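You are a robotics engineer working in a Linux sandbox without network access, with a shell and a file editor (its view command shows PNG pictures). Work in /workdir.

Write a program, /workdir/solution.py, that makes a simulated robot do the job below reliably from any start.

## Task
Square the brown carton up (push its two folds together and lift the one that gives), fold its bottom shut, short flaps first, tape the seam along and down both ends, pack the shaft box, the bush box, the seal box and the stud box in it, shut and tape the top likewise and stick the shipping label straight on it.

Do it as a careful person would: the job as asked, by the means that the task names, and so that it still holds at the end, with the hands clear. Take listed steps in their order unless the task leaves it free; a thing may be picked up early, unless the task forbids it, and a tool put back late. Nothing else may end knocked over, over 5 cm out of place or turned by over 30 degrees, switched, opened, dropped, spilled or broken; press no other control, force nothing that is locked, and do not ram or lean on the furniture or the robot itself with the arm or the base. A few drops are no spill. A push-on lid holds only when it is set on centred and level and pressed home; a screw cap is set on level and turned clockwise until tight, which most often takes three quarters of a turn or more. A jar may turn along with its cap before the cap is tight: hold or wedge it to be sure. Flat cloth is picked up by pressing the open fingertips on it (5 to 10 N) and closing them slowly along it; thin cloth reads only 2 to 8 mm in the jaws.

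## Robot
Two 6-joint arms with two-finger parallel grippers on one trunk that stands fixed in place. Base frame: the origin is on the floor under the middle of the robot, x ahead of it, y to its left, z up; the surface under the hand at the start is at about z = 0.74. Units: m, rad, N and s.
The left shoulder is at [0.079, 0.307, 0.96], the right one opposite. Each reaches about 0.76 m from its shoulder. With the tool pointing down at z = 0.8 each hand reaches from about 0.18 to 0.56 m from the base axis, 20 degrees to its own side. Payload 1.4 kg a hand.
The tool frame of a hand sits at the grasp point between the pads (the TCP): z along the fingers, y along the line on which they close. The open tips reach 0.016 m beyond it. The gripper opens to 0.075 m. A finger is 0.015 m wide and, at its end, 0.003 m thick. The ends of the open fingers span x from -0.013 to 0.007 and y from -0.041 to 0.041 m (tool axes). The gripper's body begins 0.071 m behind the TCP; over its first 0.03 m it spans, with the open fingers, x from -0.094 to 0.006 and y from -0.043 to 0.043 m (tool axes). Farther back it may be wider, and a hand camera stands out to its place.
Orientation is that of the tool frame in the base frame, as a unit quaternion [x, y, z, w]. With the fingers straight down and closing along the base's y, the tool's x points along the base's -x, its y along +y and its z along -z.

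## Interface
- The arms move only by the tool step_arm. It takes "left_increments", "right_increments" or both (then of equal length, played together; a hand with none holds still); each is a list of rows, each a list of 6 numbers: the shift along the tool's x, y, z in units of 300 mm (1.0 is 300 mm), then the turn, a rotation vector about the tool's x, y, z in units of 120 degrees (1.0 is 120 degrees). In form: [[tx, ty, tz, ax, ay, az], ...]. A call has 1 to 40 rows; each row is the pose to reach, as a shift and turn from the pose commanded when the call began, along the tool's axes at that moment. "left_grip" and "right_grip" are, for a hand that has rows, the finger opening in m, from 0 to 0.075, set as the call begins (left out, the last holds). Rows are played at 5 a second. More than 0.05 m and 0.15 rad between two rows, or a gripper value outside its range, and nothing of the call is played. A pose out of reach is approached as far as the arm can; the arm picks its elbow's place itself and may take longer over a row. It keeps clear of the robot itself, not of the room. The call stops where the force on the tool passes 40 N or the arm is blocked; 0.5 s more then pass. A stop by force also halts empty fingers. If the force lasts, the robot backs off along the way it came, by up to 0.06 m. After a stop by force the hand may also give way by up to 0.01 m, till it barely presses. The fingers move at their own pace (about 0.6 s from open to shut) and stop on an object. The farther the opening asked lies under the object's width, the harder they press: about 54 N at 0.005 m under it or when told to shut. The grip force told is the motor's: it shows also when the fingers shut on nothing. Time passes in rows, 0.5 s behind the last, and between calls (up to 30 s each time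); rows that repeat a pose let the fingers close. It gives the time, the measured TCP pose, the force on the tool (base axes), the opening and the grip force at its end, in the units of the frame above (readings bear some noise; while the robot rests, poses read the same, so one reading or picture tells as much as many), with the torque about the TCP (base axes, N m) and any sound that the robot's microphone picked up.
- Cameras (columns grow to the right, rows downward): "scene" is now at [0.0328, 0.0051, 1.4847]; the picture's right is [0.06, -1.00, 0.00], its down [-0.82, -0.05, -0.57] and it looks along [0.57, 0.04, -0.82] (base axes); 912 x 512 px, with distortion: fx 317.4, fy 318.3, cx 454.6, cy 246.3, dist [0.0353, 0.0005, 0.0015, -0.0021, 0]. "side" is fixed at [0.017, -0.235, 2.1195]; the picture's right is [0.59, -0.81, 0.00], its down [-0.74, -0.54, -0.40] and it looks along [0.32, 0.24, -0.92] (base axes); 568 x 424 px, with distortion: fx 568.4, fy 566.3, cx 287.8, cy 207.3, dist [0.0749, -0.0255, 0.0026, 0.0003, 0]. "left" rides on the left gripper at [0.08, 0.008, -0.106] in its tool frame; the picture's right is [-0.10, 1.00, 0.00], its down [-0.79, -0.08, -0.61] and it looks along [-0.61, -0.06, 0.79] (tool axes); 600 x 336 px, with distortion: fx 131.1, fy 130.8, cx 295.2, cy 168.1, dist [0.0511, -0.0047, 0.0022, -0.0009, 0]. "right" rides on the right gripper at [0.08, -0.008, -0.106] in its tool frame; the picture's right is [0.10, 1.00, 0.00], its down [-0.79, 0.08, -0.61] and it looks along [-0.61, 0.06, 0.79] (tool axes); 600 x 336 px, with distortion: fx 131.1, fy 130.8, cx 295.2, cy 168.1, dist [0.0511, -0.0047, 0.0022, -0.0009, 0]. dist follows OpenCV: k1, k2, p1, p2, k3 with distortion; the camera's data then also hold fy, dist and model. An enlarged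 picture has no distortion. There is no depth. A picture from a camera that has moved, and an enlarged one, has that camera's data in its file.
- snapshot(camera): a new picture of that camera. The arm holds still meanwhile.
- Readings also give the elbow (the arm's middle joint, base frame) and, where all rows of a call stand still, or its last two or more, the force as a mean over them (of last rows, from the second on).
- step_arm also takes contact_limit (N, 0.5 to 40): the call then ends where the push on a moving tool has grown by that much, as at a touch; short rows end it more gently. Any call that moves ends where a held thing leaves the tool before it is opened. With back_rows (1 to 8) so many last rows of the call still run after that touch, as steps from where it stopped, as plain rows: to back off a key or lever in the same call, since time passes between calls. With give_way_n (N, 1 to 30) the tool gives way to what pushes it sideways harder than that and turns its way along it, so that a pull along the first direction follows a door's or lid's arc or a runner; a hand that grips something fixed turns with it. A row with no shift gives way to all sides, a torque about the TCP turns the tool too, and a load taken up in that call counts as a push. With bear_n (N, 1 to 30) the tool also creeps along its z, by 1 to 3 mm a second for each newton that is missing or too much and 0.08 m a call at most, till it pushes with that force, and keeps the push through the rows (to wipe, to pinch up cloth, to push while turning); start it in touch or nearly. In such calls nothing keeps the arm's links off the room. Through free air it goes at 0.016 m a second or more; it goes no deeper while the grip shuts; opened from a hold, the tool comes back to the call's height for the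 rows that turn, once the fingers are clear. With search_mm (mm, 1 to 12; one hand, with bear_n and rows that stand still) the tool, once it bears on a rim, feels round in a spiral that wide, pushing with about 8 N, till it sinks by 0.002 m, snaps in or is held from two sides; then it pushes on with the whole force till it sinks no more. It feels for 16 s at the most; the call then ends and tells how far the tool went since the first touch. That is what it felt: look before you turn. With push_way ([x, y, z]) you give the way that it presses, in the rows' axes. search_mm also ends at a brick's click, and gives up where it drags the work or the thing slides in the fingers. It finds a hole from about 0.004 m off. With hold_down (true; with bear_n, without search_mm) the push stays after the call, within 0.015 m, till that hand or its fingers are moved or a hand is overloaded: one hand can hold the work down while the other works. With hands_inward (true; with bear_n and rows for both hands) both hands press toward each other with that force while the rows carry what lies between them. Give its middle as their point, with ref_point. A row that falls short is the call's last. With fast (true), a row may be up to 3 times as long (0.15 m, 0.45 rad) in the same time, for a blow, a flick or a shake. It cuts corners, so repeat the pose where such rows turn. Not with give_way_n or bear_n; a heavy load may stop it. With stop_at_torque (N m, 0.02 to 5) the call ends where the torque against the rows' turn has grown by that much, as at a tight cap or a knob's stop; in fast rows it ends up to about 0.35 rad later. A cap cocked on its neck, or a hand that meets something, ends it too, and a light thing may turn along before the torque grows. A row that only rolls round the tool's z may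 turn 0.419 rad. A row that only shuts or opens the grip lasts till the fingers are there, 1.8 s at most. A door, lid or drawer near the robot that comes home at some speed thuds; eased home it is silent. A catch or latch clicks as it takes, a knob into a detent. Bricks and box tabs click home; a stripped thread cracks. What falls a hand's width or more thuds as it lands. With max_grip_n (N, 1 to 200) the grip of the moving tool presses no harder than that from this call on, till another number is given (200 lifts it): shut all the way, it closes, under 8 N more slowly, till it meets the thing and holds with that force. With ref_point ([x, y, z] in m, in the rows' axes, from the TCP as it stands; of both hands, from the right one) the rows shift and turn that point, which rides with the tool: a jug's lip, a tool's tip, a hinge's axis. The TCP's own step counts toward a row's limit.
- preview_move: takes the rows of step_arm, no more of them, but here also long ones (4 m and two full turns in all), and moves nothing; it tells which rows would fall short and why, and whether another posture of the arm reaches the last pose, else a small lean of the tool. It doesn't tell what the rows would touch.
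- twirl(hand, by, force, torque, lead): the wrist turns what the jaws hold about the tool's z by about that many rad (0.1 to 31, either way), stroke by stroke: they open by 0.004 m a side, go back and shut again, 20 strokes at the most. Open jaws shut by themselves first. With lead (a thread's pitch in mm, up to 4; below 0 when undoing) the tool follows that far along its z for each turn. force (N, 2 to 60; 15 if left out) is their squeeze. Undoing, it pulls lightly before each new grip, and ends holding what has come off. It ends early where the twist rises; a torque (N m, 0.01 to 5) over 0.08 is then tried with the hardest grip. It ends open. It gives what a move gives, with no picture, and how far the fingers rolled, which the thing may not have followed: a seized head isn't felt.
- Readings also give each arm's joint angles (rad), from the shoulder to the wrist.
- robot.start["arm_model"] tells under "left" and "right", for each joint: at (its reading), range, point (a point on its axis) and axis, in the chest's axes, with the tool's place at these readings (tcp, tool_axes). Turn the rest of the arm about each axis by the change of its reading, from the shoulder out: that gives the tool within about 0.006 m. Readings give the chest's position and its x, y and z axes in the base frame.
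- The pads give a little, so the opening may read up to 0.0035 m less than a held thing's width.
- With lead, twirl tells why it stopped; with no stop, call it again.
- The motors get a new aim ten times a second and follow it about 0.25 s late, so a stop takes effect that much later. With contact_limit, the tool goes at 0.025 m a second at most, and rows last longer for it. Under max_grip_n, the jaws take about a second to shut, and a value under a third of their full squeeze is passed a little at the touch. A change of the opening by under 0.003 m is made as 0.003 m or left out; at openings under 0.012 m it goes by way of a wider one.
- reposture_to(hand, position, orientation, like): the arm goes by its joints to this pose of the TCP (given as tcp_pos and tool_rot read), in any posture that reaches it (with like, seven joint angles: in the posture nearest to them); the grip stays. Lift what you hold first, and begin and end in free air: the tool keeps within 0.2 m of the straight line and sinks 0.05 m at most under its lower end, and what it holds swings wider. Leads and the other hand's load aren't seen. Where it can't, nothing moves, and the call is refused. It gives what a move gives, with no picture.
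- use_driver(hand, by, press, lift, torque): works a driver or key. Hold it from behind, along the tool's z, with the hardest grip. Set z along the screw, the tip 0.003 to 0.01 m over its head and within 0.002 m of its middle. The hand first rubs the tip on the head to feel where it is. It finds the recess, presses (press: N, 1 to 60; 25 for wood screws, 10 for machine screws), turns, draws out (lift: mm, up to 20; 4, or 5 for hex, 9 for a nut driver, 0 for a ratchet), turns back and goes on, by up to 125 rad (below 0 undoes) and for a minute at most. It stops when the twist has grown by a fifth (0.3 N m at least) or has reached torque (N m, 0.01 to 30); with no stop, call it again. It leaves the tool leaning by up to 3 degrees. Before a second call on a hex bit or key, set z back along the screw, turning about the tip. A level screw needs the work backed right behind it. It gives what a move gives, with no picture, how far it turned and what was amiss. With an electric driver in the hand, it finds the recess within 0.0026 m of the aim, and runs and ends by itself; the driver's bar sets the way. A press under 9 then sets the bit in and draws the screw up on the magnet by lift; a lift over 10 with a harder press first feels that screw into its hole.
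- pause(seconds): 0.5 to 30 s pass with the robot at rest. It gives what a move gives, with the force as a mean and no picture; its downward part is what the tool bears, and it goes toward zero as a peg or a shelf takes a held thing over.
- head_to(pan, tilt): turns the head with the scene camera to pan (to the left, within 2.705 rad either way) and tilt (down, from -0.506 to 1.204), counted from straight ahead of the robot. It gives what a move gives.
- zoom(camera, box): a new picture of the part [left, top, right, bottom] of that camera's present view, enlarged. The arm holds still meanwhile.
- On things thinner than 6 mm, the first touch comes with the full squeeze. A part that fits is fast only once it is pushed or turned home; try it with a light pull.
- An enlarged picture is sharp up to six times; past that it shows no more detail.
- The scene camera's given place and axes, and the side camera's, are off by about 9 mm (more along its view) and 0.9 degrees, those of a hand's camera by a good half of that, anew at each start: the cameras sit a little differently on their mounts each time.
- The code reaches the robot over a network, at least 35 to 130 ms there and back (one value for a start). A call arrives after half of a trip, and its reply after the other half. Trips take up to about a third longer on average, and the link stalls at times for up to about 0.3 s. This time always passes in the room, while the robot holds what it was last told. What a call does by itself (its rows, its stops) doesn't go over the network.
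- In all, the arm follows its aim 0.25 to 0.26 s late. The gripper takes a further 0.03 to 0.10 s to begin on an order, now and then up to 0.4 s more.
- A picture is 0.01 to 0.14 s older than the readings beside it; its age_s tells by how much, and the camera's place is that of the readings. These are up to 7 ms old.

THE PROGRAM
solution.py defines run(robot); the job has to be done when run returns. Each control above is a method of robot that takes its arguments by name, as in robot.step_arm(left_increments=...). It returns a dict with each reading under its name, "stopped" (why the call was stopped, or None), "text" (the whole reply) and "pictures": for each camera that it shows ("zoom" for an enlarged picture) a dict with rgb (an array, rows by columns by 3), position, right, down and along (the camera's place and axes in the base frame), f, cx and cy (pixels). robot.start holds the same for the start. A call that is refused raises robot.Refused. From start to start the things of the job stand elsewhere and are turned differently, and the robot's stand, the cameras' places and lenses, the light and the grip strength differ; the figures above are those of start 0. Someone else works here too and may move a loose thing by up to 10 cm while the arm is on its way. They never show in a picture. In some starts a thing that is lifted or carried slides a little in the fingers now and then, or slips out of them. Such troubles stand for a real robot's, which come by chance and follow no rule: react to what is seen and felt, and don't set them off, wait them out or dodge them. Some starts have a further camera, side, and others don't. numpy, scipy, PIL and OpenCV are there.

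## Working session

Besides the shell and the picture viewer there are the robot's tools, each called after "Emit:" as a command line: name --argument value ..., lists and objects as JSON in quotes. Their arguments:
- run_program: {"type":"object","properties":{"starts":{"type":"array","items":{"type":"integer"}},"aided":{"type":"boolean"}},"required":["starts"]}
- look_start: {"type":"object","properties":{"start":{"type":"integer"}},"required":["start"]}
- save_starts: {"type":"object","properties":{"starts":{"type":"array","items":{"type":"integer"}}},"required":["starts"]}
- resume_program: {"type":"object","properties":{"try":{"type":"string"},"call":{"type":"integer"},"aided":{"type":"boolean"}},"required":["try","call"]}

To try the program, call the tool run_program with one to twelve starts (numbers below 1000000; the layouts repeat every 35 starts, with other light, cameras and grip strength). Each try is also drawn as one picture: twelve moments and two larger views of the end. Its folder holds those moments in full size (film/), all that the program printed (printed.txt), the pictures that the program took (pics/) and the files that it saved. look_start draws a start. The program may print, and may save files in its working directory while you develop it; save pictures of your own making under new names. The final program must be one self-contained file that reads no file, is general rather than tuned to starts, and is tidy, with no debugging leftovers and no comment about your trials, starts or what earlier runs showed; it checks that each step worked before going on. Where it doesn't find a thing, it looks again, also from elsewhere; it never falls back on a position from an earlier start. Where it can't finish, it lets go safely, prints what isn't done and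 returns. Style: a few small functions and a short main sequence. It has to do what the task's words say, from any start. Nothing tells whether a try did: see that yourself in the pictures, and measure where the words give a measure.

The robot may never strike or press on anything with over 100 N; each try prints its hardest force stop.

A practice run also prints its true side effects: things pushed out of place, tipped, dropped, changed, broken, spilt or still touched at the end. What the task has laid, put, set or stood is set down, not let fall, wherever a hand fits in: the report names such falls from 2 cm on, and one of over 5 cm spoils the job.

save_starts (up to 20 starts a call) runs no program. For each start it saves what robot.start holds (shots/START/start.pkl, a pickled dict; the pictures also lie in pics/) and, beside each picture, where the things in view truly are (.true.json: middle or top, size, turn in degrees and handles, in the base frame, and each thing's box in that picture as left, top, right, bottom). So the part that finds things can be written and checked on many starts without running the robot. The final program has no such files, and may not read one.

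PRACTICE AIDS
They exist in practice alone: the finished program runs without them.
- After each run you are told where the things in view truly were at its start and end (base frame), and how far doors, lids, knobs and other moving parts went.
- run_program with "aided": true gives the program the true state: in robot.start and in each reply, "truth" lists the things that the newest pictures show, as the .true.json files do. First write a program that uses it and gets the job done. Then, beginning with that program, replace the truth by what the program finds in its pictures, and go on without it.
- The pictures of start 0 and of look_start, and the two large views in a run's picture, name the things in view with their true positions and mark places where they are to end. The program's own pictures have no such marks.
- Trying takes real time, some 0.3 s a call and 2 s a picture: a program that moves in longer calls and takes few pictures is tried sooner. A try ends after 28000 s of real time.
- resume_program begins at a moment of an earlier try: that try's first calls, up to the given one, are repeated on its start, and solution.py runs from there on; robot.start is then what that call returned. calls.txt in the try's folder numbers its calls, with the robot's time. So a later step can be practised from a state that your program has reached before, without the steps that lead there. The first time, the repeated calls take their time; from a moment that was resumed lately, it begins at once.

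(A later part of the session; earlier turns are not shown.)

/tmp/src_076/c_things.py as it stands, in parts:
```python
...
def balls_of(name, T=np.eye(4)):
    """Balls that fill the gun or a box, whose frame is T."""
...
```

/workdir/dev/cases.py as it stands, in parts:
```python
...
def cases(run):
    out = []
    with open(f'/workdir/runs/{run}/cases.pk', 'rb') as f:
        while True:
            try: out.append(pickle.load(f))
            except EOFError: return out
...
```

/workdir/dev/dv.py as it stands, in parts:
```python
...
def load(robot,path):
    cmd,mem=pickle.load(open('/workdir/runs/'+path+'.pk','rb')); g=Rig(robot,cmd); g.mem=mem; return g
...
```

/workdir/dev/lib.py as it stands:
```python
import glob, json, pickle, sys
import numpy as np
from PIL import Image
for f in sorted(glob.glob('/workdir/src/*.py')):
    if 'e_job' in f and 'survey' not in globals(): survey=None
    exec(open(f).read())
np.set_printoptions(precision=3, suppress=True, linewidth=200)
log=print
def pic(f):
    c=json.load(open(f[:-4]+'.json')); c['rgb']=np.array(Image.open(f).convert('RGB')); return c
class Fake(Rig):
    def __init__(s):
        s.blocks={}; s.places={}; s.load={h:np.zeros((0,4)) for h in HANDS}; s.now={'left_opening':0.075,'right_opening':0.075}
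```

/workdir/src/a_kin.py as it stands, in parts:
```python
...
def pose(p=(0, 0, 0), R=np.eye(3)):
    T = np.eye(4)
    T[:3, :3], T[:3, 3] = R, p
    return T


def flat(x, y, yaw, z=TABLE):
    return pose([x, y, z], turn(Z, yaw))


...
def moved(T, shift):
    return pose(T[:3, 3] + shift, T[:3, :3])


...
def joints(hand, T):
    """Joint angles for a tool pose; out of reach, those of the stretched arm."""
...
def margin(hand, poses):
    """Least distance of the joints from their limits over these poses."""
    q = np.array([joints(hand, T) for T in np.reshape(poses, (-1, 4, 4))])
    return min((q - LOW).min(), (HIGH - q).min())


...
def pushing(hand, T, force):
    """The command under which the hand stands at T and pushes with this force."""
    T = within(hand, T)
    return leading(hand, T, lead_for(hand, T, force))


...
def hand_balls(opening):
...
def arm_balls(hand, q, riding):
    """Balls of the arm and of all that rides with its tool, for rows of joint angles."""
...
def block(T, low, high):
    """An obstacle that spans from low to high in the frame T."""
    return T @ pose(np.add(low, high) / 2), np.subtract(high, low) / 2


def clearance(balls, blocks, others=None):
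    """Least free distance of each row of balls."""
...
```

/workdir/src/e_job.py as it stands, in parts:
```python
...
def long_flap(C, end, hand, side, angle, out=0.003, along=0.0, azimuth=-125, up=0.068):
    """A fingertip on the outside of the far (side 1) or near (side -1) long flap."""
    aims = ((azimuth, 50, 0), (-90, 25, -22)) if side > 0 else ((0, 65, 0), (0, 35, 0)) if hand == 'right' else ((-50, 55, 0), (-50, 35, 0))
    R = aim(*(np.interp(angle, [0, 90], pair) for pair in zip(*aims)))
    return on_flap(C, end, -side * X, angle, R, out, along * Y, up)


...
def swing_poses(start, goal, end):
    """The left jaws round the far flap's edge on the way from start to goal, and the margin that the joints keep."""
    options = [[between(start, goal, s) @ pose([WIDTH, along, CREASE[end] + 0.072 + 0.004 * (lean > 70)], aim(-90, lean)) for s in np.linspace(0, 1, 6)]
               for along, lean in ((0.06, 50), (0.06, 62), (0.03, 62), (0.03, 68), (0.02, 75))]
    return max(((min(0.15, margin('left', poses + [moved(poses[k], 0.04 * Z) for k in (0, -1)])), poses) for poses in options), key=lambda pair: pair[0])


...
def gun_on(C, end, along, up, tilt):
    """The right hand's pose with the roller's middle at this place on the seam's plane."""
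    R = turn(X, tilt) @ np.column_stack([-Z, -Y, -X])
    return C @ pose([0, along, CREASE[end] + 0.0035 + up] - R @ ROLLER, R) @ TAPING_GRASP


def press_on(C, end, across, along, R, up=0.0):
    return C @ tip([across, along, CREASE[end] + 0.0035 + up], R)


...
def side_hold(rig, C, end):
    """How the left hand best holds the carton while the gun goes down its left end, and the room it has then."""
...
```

```bash
cd /workdir && grep -h "other arm" runs/078_start14/o.txt | sed -E 's/.*STOP ([0-9]+).*row ([0-9]+): .*short by/\1 r\2/' | awk '{printf "%s %s %s %s; ", $1,$2,$3,$6}'; echo; python3 - <<'E'
exec(open('/workdir/dev/lib.py').read())
sys.path.insert(0,'/workdir/dev'); from cases import cases
for s,calls in ((14,range(296,348)),(4,range(372,428)),(8,range(255,288))):
    st=pickle.loads(pickle.load(open(f'/workdir/runs/078_start{s}/steps.pk','rb'))[7]); rig=Fake(); rig.__dict__.update(st)
    C=rig.places['carton']; h=side_hold(rig,C,'bottom')[1]; cmd=pushing('left', press_on(C,'bottom',*h,0.003), C[:3,:3]@[0,2,-13])
    for c in cases(f'078_start{s}'):
        if c[1] in calls:
            R=arm_balls('right',joints('right',c[4]['right'][0]),hand_balls(0.022))[0]; o=[]
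            for T in (c[4]['left'][0],cmd):
                L=arm_balls('left',joints('left',T),hand_balls(0))[0]
                d=np.linalg.norm(L[:,None,:3]-R[None,:,:3],axis=2)-L[:,None,3]-R[None,:,3]
                i,j=np.unravel_index(d.argmin(),d.shape); o+=[round(d.min(),3),int(i),int(j)]
            print(s,c[1],*o,end=' | ')
    print()
E
```

```text
302 r7 0.004 0.0; 303 r1 0.012 0.035; 305 r1 0.013 0.035; 306 r1 0.013 0.035; 307 r1 0.009 0.035; 309 r1 0.013 0.035; 310 r1 0.012 0.035; 311 r1 0.012 0.035; 313 r1 0.01 0.035; 314 r1 0.013 0.035; 315 r1 0.013 0.035; 317 r1 0.013 0.035; 318 r1 0.009 0.035; 319 r1 0.012 0.052; 321 r1 0.012 0.052; 322 r1 0.013 0.052; 323 r1 0.009 0.052; 325 r1 0.013 0.07; 326 r1 0.012 0.07; 327 r1 0.013 0.07; 329 r1 0.009 0.052; 330 r1 0.013 0.07; 331 r1 0.013 0.07; 333 r1 0.013 0.07; 343 r1 0.008 0.035; 345 r1 0.022 0.105; 346 r1 0.022 0.122; 347 r1 0.021 0.122; 
14 296 0.06 6 50 0.05 6 49 | 14 299 0.055 6 49 0.046 6 49 | 14 301 0.044 2 41 0.039 2 40 | 14 305 0.027 2 41 0.023 2 40 | 14 309 0.027 2 41 0.023 2 40 | 14 313 0.026 2 41 0.023 2 40 | 14 317 0.026 2 41 0.022 2 40 | 14 321 0.026 2 41 0.022 2 40 | 14 325 0.026 2 41 0.022 2 40 | 14 329 0.026 2 41 0.022 2 40 | 14 333 0.026 2 41 0.022 2 40 | 14 337 0.03 1 42 0.027 1 41 | 14 341 0.078 29 30 0.075 6 50 | 14 345 0.037 5 49 0.026 5 49 | 
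4 372 0.049 7 49 0.031 7 49 | 4 374 0.045 6 50 0.03 6 49 | 4 378 0.034 2 42 0.029 2 41 | 4 382 0.034 2 42 0.029 2 41 | 4 386 0.034 2 42 0.029 2 41 | 4 390 0.034 2 42 0.029 2 41 | 4 394 0.034 2 42 0.029 2 41 | 4 398 0.034 2 42 0.029 2 41 | 4 402 0.034 2 42 0.029 2 41 | 4 406 0.034 2 42 0.029 2 41 | 4 410 0.034 2 42 0.029 2 41 | 4 414 0.033 1 22 0.028 1 42 | 4 418 0.043 0 22 0.038 29 30 | 4 422 0.032 6 49 0.015 6 49 | 4 426 0.031 6 49 0.014 6 49 | 
8 255 0.069 20 30 0.072 11 36 | 8 256 0.069 20 30 0.072 11 36 | 8 258 0.064 11 49 0.055 9 49 | 8 260 0.065 8 49 0.047 8 49 | 8 263 0.063 7 50 0.046 7 49 | 8 265 0.056 7 49 0.039 7 49 | 8 269 0.046 2 42 0.04 6 50 | 8 273 0.049 2 42 0.044 2 41 | 8 277 0.046 29 30 0.05 29 30 | 8 281 0.043 29 30 0.046 29 30 | 8 285 0.039 7 49 0.025 7 49 | 
```

```bash
cd /workdir && cat > /tmp/scan.py <<'E'
exec(open('/workdir/dev/lib.py').read())
rig=Fake(); rig.blocks={'table':[block(pose(), [0.2, -0.7, 0.6], [1.2, 0.7, TABLE])]}
ST=((0, 0.012, -25), (0.08,0.012,-48), (0.152, 0.018, -48), (0.137, -0.065, -48), (0.15, -0.06, -20),(0.165,-0.055,-25),(0.165,0.03,-35))
G=balls_of('gun', np.linalg.inv(TAPING_GRASP))
for end in CREASE:
  print(end)
  for yaw in (45,53,60,67,75):
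    for x in (0.42,0.46,0.50):
      row=[]
      for y in (-0.09,-0.06,-0.03,0.0):
        C=flat(x,y,yaw); q=np.array([joints('right', gun_on(C, end, *at)) for at in ST])
        A=arm_balls('right',q,hand_balls(0.022)).reshape(-1,4); B=arm_balls('right',q,G)[:,14:].reshape(-1,4)
        rooms=[]
        for along in (0,0.08):
          o=[-0.099]
          for angles in ((-90, 25, -22), (-90, 15, -28), (-110, 28, -18), (-135, 33, -8), (-160, 34, 0)):
            T=press_on(C,end,0.06,along,aim(*angles))
            if margin('left',[T,moved(T,0.05*Z)])<0.1: continue
            L=arm_balls('left',joints('left',T),hand_balls(0)); o.append(min(clearance(L,[],A)[0]-0.028,clearance(L,[],B)[0]))
          rooms.append(max(o))
        hold=press_on(C,end,*FIRST_HOLD)
        mr=margin('right',[gun_on(C,end,*at) for at in ST+STROKE[:2]])
        ml=min(swing_poses(C,C,end)[0],margin('left',[pushing('left', hold, -14 * Z), moved(hold, 0.085 * Z)]))
        mf=min(margin(hand, [long_flap(C, end, hand, SIGN[hand], *at) for at in ((0, 0.035), (35, 0.05), (88,))]) for hand in HANDS)
        row.append('%3d/%3d r%3d l%3d f%3d'%(1000*rooms[0],1000*rooms[1],100*mr,100*ml,100*mf))
      print(yaw,x,' | '.join(row))
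E
python3 /tmp/scan.py; python3 - <<'E'
import pickle
T=pickle.load(open('/workdir/dev/tables.pk','rb')); 
for s in range(35):
    b=T[s][1] if isinstance(T[s],tuple) else T[s]
    l=(b['leaflet'] if 'leaflet' in b else b['blocks']['leaflet'])[0]; print(s,'x%.2f y%.2f..%.2f'%(l[0][0,3]-0.089,l[0][1,3]-l[1][1],l[0][1,3]+l[1][1]),end='; ')
E
```

```text
bottom
45 0.42 -99/ 14 r 42 l 15 f 23 | -99/  5 r 41 l 15 f 39 | -28/ -7 r 40 l 15 f 42 | -43/-23 r 40 l 15 f 41
45 0.46 -99/  1 r 53 l 15 f-19 | -99/-12 r 53 l 15 f-19 | -99/-24 r 51 l 15 f-19 | -99/-32 r 50 l 15 f  7
45 0.5 -99/-99 r 54 l 15 f-19 | -99/-99 r 56 l 15 f-19 | -99/-35 r 60 l 15 f-19 | -99/-48 r 59 l 15 f-19
53 0.42  26/ 27 r 40 l 15 f 53 |  17/ 27 r 39 l 15 f 57 |   8/ 21 r 38 l 15 f 57 |  -5/  8 r 38 l 15 f 56
53 0.46 -99/ 25 r 43 l 15 f  7 | -99/ 21 r 52 l 15 f 27 | -99/ 15 r 51 l 15 f 39 | -19/  5 r 49 l 15 f 44
53 0.5 -99/ 20 r 48 l 15 f-19 | -99/ 13 r 52 l 15 f-19 | -99/  3 r 55 l 15 f-19 | -99/-10 r 58 l 15 f-19
60 0.42  26/ 27 r 26 l 15 f 56 |  26/ 27 r 36 l 15 f 65 |  27/ 27 r 38 l 15 f 66 |  25/ 27 r 37 l 15 f 66
60 0.46 -99/ 27 r 28 l 15 f 35 |  26/ 27 r 39 l 15 f 52 |  23/ 27 r 49 l 15 f 59 |  12/ 27 r 50 l 15 f 58
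60 0.5 -99/ 25 r 34 l 15 f-19 | -99/ 25 r 44 l 15 f  0 | -99/ 25 r 45 l 15 f 20 | -99/ 19 r 42 l 15 f 31
67 0.42  27/ 27 r 13 l 15 f 46 |  27/ 27 r 22 l 15 f 53 |  27/ 27 r 32 l 15 f 60 |  27/ 27 r 38 l 15 f 69
67 0.46  26/ 27 r 17 l 15 f 47 |  26/ 27 r 25 l 15 f 53 |  26/ 27 r 35 l 15 f 60 |  26/ 27 r 46 l 15 f 67
67 0.5 -99/ 27 r  6 l 15 f -9 | -99/ 27 r  5 l 15 f 27 | -99/ 27 r  0 l 15 f 45 |  26/ 27 r-19 l 15 f 55
75 0.42  27/ 27 r  4 l 15 f 41 |  27/ 27 r 10 l 15 f 44 |  27/ 27 r 18 l 15 f 48 |  27/ 27 r 27 l 15 f 54
75 0.46  26/ 27 r  7 l 15 f 41 |  27/ 27 r 14 l 15 f 44 |  27/ 27 r 19 l 15 f 48 |  27/ 27 r 10 l 15 f 53
75 0.5 -99/ 27 r-19 l 15 f 23 |  26/ 27 r-19 l 15 f 44 |  26/ 27 r-19 l 15 f 48 |  26/ 27 r-19 l 15 f 52
top
45 0.42   0/ 25 r 10 l 15 f 20 | -10/ 19 r 17 l 15 f 21 | -29/  2 r 24 l 15 f 23 | -40/-12 r 31 l 15 f 27
45 0.46 -99/ 14 r 12 l 15 f 32 | -99/  6 r 19 l 15 f 32 | -44/ -3 r 26 l 15 f 35 | -43/-11 r 33 l 15 f 38
45 0.5 -99/  6 r 15 l 15 f-19 | -99/ -6 r 21 l 15 f-19 | -99/-18 r 28 l 15 f  5 | -99/-29 r 35 l 15 f 20
53 0.42  26/ 27 r  0 l 15 f 32 |  26/ 27 r  6 l 15 f 30 |  14/ 25 r 13 l 15 f 30 |  -2/ 13 r 20 l 15 f 32
53 0.46  25/ 27 r  1 l 15 f 45 |  16/ 27 r  8 l 15 f 43 |   2/ 25 r 15 l 15 f 43 | -14/ 14 r 22 l 15 f 45
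53 0.5 -99/ 27 r  4 l 15 f  1 | -99/ 25 r 11 l 15 f 31 | -99/ 16 r 17 l 15 f 47 | -29/  7 r 24 l 15 f 55
60 0.42  27/ 27 r-10 l 15 f 46 |  27/ 27 r -2 l 15 f 42 |  27/ 27 r  4 l 15 f 40 |  27/ 27 r 11 l 15 f 41
60 0.46  26/ 27 r -8 l 15 f 57 |  26/ 27 r -1 l 15 f 56 |  27/ 27 r  5 l 15 f 55 |  22/ 27 r 12 l 15 f 55
60 0.5 -99/ 27 r -4 l 15 f 30 |  26/ 27 r  2 l 15 f 49 |  26/ 27 r  8 l 15 f 62 |  12/ 27 r 15 l 15 f 71
67 0.42  27/ 27 r-21 l 15 f 46 |  27/ 27 r-13 l 15 f 53 |  27/ 27 r -5 l 15 f 54 |  27/ 27 r  1 l 15 f 53
67 0.46  27/ 27 r-18 l 15 f 47 |  27/ 27 r-10 l 15 f 53 |  27/ 27 r -3 l 15 f 60 |  27/ 27 r  3 l 15 f 67
67 0.5  26/ 27 r-13 l 15 f 46 |  26/ 27 r -6 l 15 f 53 |  26/ 27 r  0 l 15 f 59 |  26/ 27 r  6 l 15 f 65
75 0.42  27/ 27 r-41 l 15 f 41 |  27/ 27 r-26 l 15 f 44 |  27/ 27 r-16 l 15 f 48 |  27/ 27 r -8 l 15 f 54
75 0.46  27/ 27 r-31 l 15 f 41 |  27/ 27 r-21 l 15 f 44 |  27/ 27 r-13 l 15 f 48 |  27/ 27 r -6 l 15 f 53
75 0.5  26/ 27 r-22 l 15 f 41 |  27/ 27 r-15 l 15 f 44 |  27/ 27 r -8 l 15 f 48 |  27/ 27 r -2 l 15 f 52Traceback (most recent call last):
  File "<stdin>", line 5, in <module>
TypeError: argument of type 'float' is not iterable
```

```bash
cd /workdir && cat dev/dry.py | head -120; python3 -c "
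import pickle
T=pickle.load(open('/workdir/dev/tables.pk','rb')); print(T[4], type(T[4]))" | cut -c1-600
```

```text
"""dry.py [noise] layouts... : runs the job on an ideal robot and reports reach and clearance."""
import sys, time, traceback, inspect
exec(open('/workdir/dev/lib.py').read())
exec('def true_tube' + open('/workdir/dev/aid.py').read().split('def true_tube')[1].split('def need')[0])
def true_pose(x): return flat(*x['centre'][:2], x['yaw'], x['foot_top_z'][0])
def show(T): return f'({T[0,3]:.2f},{T[1,3]:.2f},{yaw_of(T):.0f})'
LAY = pickle.load(open('/workdir/dev/layouts.pk', 'rb'))
class Robot:
    def __init__(s, start):
        s.start = start; s.T = {h: pose(start[h + '_tcp_pos'], Rotation.from_quat(start[h + '_tool_rot']).as_matrix()) for h in HANDS}
        s.open = {h: 0.075 for h in HANDS}; s.t = 0; s.width = 0; s.worst = {}; s.cpu = time.process_time()
    def reply(s):
        r = {'stopped': None, 'time': s.t}
        for h in HANDS: r.update({h + '_tcp_pos': s.T[h][:3, 3], h + '_tool_rot': Rotation.from_matrix(s.T[h][:3, :3]).as_quat(), h + '_opening': s.open[h]})
        return r
    def flag(s, what, v):
        who = [f.function for f in inspect.stack(0)[2:9] if f.function not in ('call', 'play', 'move', 'step_arm', 'track', 'shift', '<lambda>', 'grip', 'wrapped')][:2]
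        k = (what, '<'.join(who)); s.worst[k] = min(v, s.worst.get(k, 9))
    def step_arm(s, **a):
        rows = {}
        for h in HANDS:
            if h + '_grip' in a: s.open[h] = max(a[h + '_grip'], s.width if a[h + '_grip'] == 0 else 0)
            if h + '_increments' not in a: continue
            inc = np.array(a[h + '_increments']); P = [s.T[h] @ pose(r[:3] * 0.3, Rotation.from_rotvec(r[3:] * np.radians(120)).as_matrix()) for r in inc]
            if any(d > 0.05 or g > 0.15 for d, g in map(gap, [s.T[h]] + P, P)): s.flag('STEP', -1)
            rows[h] = P; s.T[h] = P[-1]; n = len(P)
        balls = {}
        for h in HANDS:
            q = np.array([joints(h, T) for T in rows.get(h, [s.T[h]])]); balls[h] = arm_balls(h, q, s.rig.riding(h, s.open[h]))
            if h not in rows: continue
            m = np.minimum(q - LOW, HIGH - q).min(0)
            if m.min() < -0.03: s.flag(f'{h[0]} joint{m.argmin() + 1}', m.min())
            for name, bl in [('body', BODY)] + list(s.rig.blocks.items()):
                if name in ('carton', 'table') or name == s.target: continue
                c = clearance(balls[h], bl).min()
                if c < (-0.006 if name == 'body' else -0.002): s.flag(f'{h[0]} {name}', c)
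        c = min(clearance(balls['left'][min(i, len(balls['left']) - 1)][None], [], balls['right'][min(i, len(balls['right']) - 1)])[0] for i in range(0, n, 2))
        if c < 0.005: s.flag('arms', c)
        s.t += n / 5 + 0.6; return s.reply()
    def pause(s, seconds): s.t += seconds; return s.reply()
    def head_to(s, **a): s.t += 1; return s.reply()
def jitter(T, d, a): return pose(T[:3, 3] + NOISE * np.r_[RNG.uniform(-d, d, 2), 0], turn(Z, NOISE * RNG.uniform(-a, a)) @ T[:3, :3])
def find_gun(rig): return note(rig, 'gun', rig.places['gun'])
def find_box(rig, name): return note(rig, name, rig.places[name])
def find_carton(rig, shape): return note(rig, 'carton', rig.places['carton'], shape)
def find_shear(rig, C): return rig.shear
def find_roller(rig, guess): return None
def find_packed(*a): pass
def find_flaps(rig, C, end): return dict(rig.__dict__.setdefault('bent', {}).get(end, dict(left=0, right=0, far=0, near=0)))
def _bent(rig, on, spans, *a):
    who = inspect.stack(0)[2]; end = who.frame.f_locals['end']; a = find_flaps(rig, None, end)
    a.update(dict(far=50, near=50) if 'long' in who.function else dict(near=40) if on.__name__ == 'trap' else dict(left=90, right=90)); rig.bent[end] = a
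def turn_report(*a): pass
def tape_shot(*a): pass
def flaps(*a): pass
def truth(*a): pass
Rig.anchor = lambda s, h: s.adrift.discard(h)
Rig.allows = lambda *a: True
def span(rig): rig.sp = getattr(rig, 'sp', 1) - 0.002; return rig.sp
def roller_report(*a): return ''
def find_label(rig): return rig.places['label']
def find_held_label(rig, P): return P
def wrap_fn(name, before=None, after=None):
    f = globals()[name]
    def wrapped(rig, *a, **k):
        if before: before(rig, *a)
        r = f(rig, *a, **k)
        if after: after(rig, *a)
        return r
    globals()[name] = wrapped
def _p(rig, hand, name, grasp, width, *a): rig.robot.width = width; rig.robot.target = name; rig.robot.count[name] = rig.robot.count.get(name, 0) + 1
wrap_fn('pick', _p, lambda rig, *a: setattr(rig.robot, 'width', 0))
def _d(rig, start, goal, *a):
    rig.robot.count['drag'] = rig.robot.count.get('drag', 0) + 1; rig.places['carton'] = jitter(goal, 0.015, 3)
wrap_fn('drag', None, _d)
wrap_fn('turn_over', None, lambda rig, *a: rig.places.update(carton=jitter(rig.places['carton'], 0.008, 3)))
wrap_fn('bend', None, _bent)
Stroke.touch = lambda s, *a: s.roll(*a)
wrap_fn('crack_open', None, lambda rig, *a: setattr(rig, 'shear', 45))
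wrap_fn('lift_fold', None, lambda rig, C, angles: setattr(rig, 'shear', min(90, angles[-1])))
wrap_fn('fold_short_flaps', None, lambda rig, *a: rig.places.update(carton=jitter(rig.places['carton'], 0.015, 3)))
if 'slide_box' in globals():
    def _s(rig, name, place, *a): os.environ.get('V') and print(' slide', name, show(rig.places[name]), show(place)); rig.robot.count['slide'] = rig.robot.count.get('slide', 0) + 1; note(rig, name, jitter(place, 0.01, 8))
    wrap_fn('slide_box', lambda rig, name, *a: setattr(rig.robot, 'target', name), _s)
wrap_fn('swing_poses_', None) if 0 else 0
wrap_fn('swing_to', lambda rig, *a: rig.robot.count.update(swing=rig.robot.count.get('swing', 0) + 1))
wrap_fn('take_label', lambda rig, *a: setattr(rig.robot, 'target', 'feeder'))
def setup(s):
    start = pickle.load(open(f'/workdir/shots/{s}/start.pkl', 'rb')); robot = Robot(start); rig = robot.rig = Rig(robot); robot.target = None; robot.count = {}
    t = {k.replace('brown carton ', ''): v for k, v in LAY[s].items()}
    fs = glob.glob(f'/workdir/runs/064_start{s}/data.pk')
    if fs: T, d = pickle.load(open(fs[0], 'rb')); t.update({k.replace('brown carton ', ''): v for k, v in T.items()}); find_table(rig, View(d['wide']))
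    else:
        near, right, left, foot, a, b = TABLES[s]
        rig.table = block(pose(), [near, right, -2], [near + 0.7, left, 0]); rig.blocks['table'] = [block(pose(), [near - 0.02, right, 0.6], [1.2, left, TABLE])]
        rig.blocks['leaflet'] = [block(pose([foot - 0.005, 0, TABLE], turn(Y, 12)), [0, a - 0.01, 0], [0.12, b + 0.01, 0.29])]
    lb = t['shipping label']; rig.places['label'] = flat(*lb['centre'][:2], lb['yaw'] + 90, 0.815); note(rig, 'feeder', flat(*lb['centre'][:2], lb['yaw'] + 90) @ pose([0.026, 0, 0]))
    f = true_tube(t); C = note(rig, 'carton', flat(*f['c'][:2], np.degrees(np.arctan2(-f['l'][0], f['l'][1]))) @ pose([0, 0.087, 0]), 'flat')
    rig.places['gun home'] = note(rig, 'gun', true_pose(t['red tape gun']) if 'red tape gun' in t else flat(lb['centre'][0] + 0.05, lb['centre'][1] + 0.17, 0))
    for b in BOXES: note(rig, b, true_pose(t[b]))
    rig.retire(); rig.shear = 0
    return rig
TABLES = pickle.load(open('/workdir/dev/tables.pk', 'rb'))
import os
log = lambda *a: a[0] == 'no way' and print(*a)
if os.environ.get('NOLEAD'): STIFFNESS = STIFFNESS * 1000
if __name__ == '__main__':
    NOISE = float(sys.argv[1]); last = int(sys.argv[2])
    for s in map(int, sys.argv[3:]) if sys.argv[3:] else range(35):
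        RNG = np.random.default_rng(s); t0 = time.process_time(); rig = setup(s); err = ''
        for i, (name, step) in list(enumerate(STEPS))[1:last + 1]:
            rig.robot.target = None
            try: step(rig)
            except Trouble as e: err = f'FAIL {i} {e} @' + '<'.join(f.name for f in traceback.extract_tb(e.__traceback__)[::-1][:4] if f.name != 'wrapped'); break
        R = rig.robot
        print(s, f't {R.t:.0f} cpu {time.process_time() - t0:.0f}', {k[:4]: v for k, v in R.count.items()}, *(show(rig.places[k]) for k in ('squaring', 'station', 'bench', 'bottom taping') if k in rig.places), err,
              '; '.join(f'{k[0]} {v:.3f} {k[1]}' for k, v in R.worst.items()), flush=True)
(np.float64(0.2000000000000001), np.float64(-0.6879999999999987), np.float64(0.6020000000000013), np.float64(0.6600000000000001), np.float64(-0.1529999999999987), np.float64(0.2670000000000013)) <class 'tuple'>
```

```bash
cd /workdir && for s in 19 7 8 1 26 14; do echo "$s: $(grep -E '^( bend|carton)' runs/078_start$s/o.txt | awk '/bend/{printf "%s/%s ", $2,$3; next}{printf "|"}' | tr -s '|' | cut -c1-420)"; done; grep -E '^ turning|^turn ' runs/078_start{19,7}/o.txt | sed -E 's/array\(//g; s/\)//g; s/ +/ /g; s/runs.078_//' | cut -c1-200
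```

```text
19: |-5/0 9/4 23/8 35/1 49/2 63/1 77/1 91/2 105/2 119/1 133/-3 147/5 155/1 |-6/2 8/0 22/-1 36/8 48/7 61/-1 75/1 88/1 -5/5 9/2 23/0 37/1 51/1 65/0 79/0 88/-1 |
7: |-5/0 9/3 23/8 35/2 49/1 63/3 77/0 91/2 105/3 119/0 133/-1 147/4 155/3 |-6/2 8/0 22/-1 36/4 50/2 64/-1 78/1 88/-2 -6/3 8/-1 22/2 36/0 50/3 64/-1 78/-1 88/-1 |
8: |-5/0 9/5 23/8 35/1 49/2 63/2 77/0 91/5 105/2 119/-2 133/-3 147/5 155/5 |-4/4 10/-1 24/0 38/4 52/5 66/-2 80/2 88/2 -4/4 10/1 24/0 38/-1 52/1 66/0 80/0 88/0 |
1: |-5/0 9/5 23/8 35/2 49/1 63/2 77/2 91/1 105/3 119/-2 133/-3 147/3 155/5 |-6/1 8/-1 22/0 36/8 48/10 58/1 72/0 86/0 88/2 -6/3 8/0 22/-3 36/-1 50/2 64/0 78/0 88/0 |
26: |-5/-1 9/4 23/8 35/4 49/2 63/2 77/0 91/2 105/2 119/0 133/-2 147/3 155/3 |-6/1 8/3 22/4 36/2 50/4 64/0 78/-1 88/0 -4/3 10/2 24/3 38/0 52/3 66/0 80/0 88/3 |
14: |-5/0 9/5 23/9 34/2 48/1 62/2 76/2 90/2 104/4 118/0 132/-3 146/2 155/2 |-4/2 10/5 24/2 38/4 52/3 66/1 80/1 88/1 -6/4 8/0 22/5 36/10 46/7 59/5 73/7 86/21 86/21 86/21 86/21 86/20 86/21 86/21 86/20 86/21 86/21 86/21 86/20 |48/3 62/0 76/-6 88/0 16/3 30/-2 44/-1 58/6 72/0 86/4 88/5 |
start19/o.txt:turn 1 0.0072709266364849425 {'right': -75, 'left': -60}
start19/o.txt: turning ([0.001, 0.002, 0.112], 91, 'axis', [-1. , 0. , 0.01], [[ 0.005, 0.124, -0.004], [ 0.005, -0.124, -0.006]]
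start19/o.txt: turning ([-0.004, 0.003, 0.187], 92, 'axis', [-0.607, -0.032, 0.794], [[ 0.001, 0.124, -0.004], [ 0.002, -0.122, -0.008]]
start19/o.txt: turning ([-0.004, 0.004, 0.165], 93, 'axis', [ 0.05 , -0.07 , 0.996], [[-0. , 0.123, -0.002], [-0.004, -0.12 , -0.008]]
start19/o.txt: turning ([-0.003, 0.004, 0.142], 93, 'axis', [ 0. , -0.05 , 0.999], [[-0.001, 0.123, 0.001], [-0.003, -0.12 , 0.001]]
start7/o.txt:turn 1 0.010332204484176778 {'right': -75, 'left': -75}
start7/o.txt: turning ([-0.003, -0.002, 0.111], 91, 'axis', [-1. , 0. , 0.01], [[ 0.001, 0.122, -0.004], [ 0.003, -0.119, -0.005]]
start7/o.txt: turning ([-0.007, -0.001, 0.184], 89, 'axis', [-0.617, 0.022, 0.787], [[ 0.002, 0.122, -0.007], [ 0. , -0.119, -0.005]]
start7/o.txt: turning ([-0.011, -0.001, 0.162], 88, 'axis', [0.02 , 0.04 , 0.999], [[-0.003, 0.122, -0.006], [-0.002, -0.119, -0.004]]
start7/o.txt: turning ([-0.011, -0.002, 0.138], 88, 'axis', [-0. , 0.01, 1. ], [[-0.002, 0.122, 0.003], [-0.003, -0.12 , -0.002]]
```

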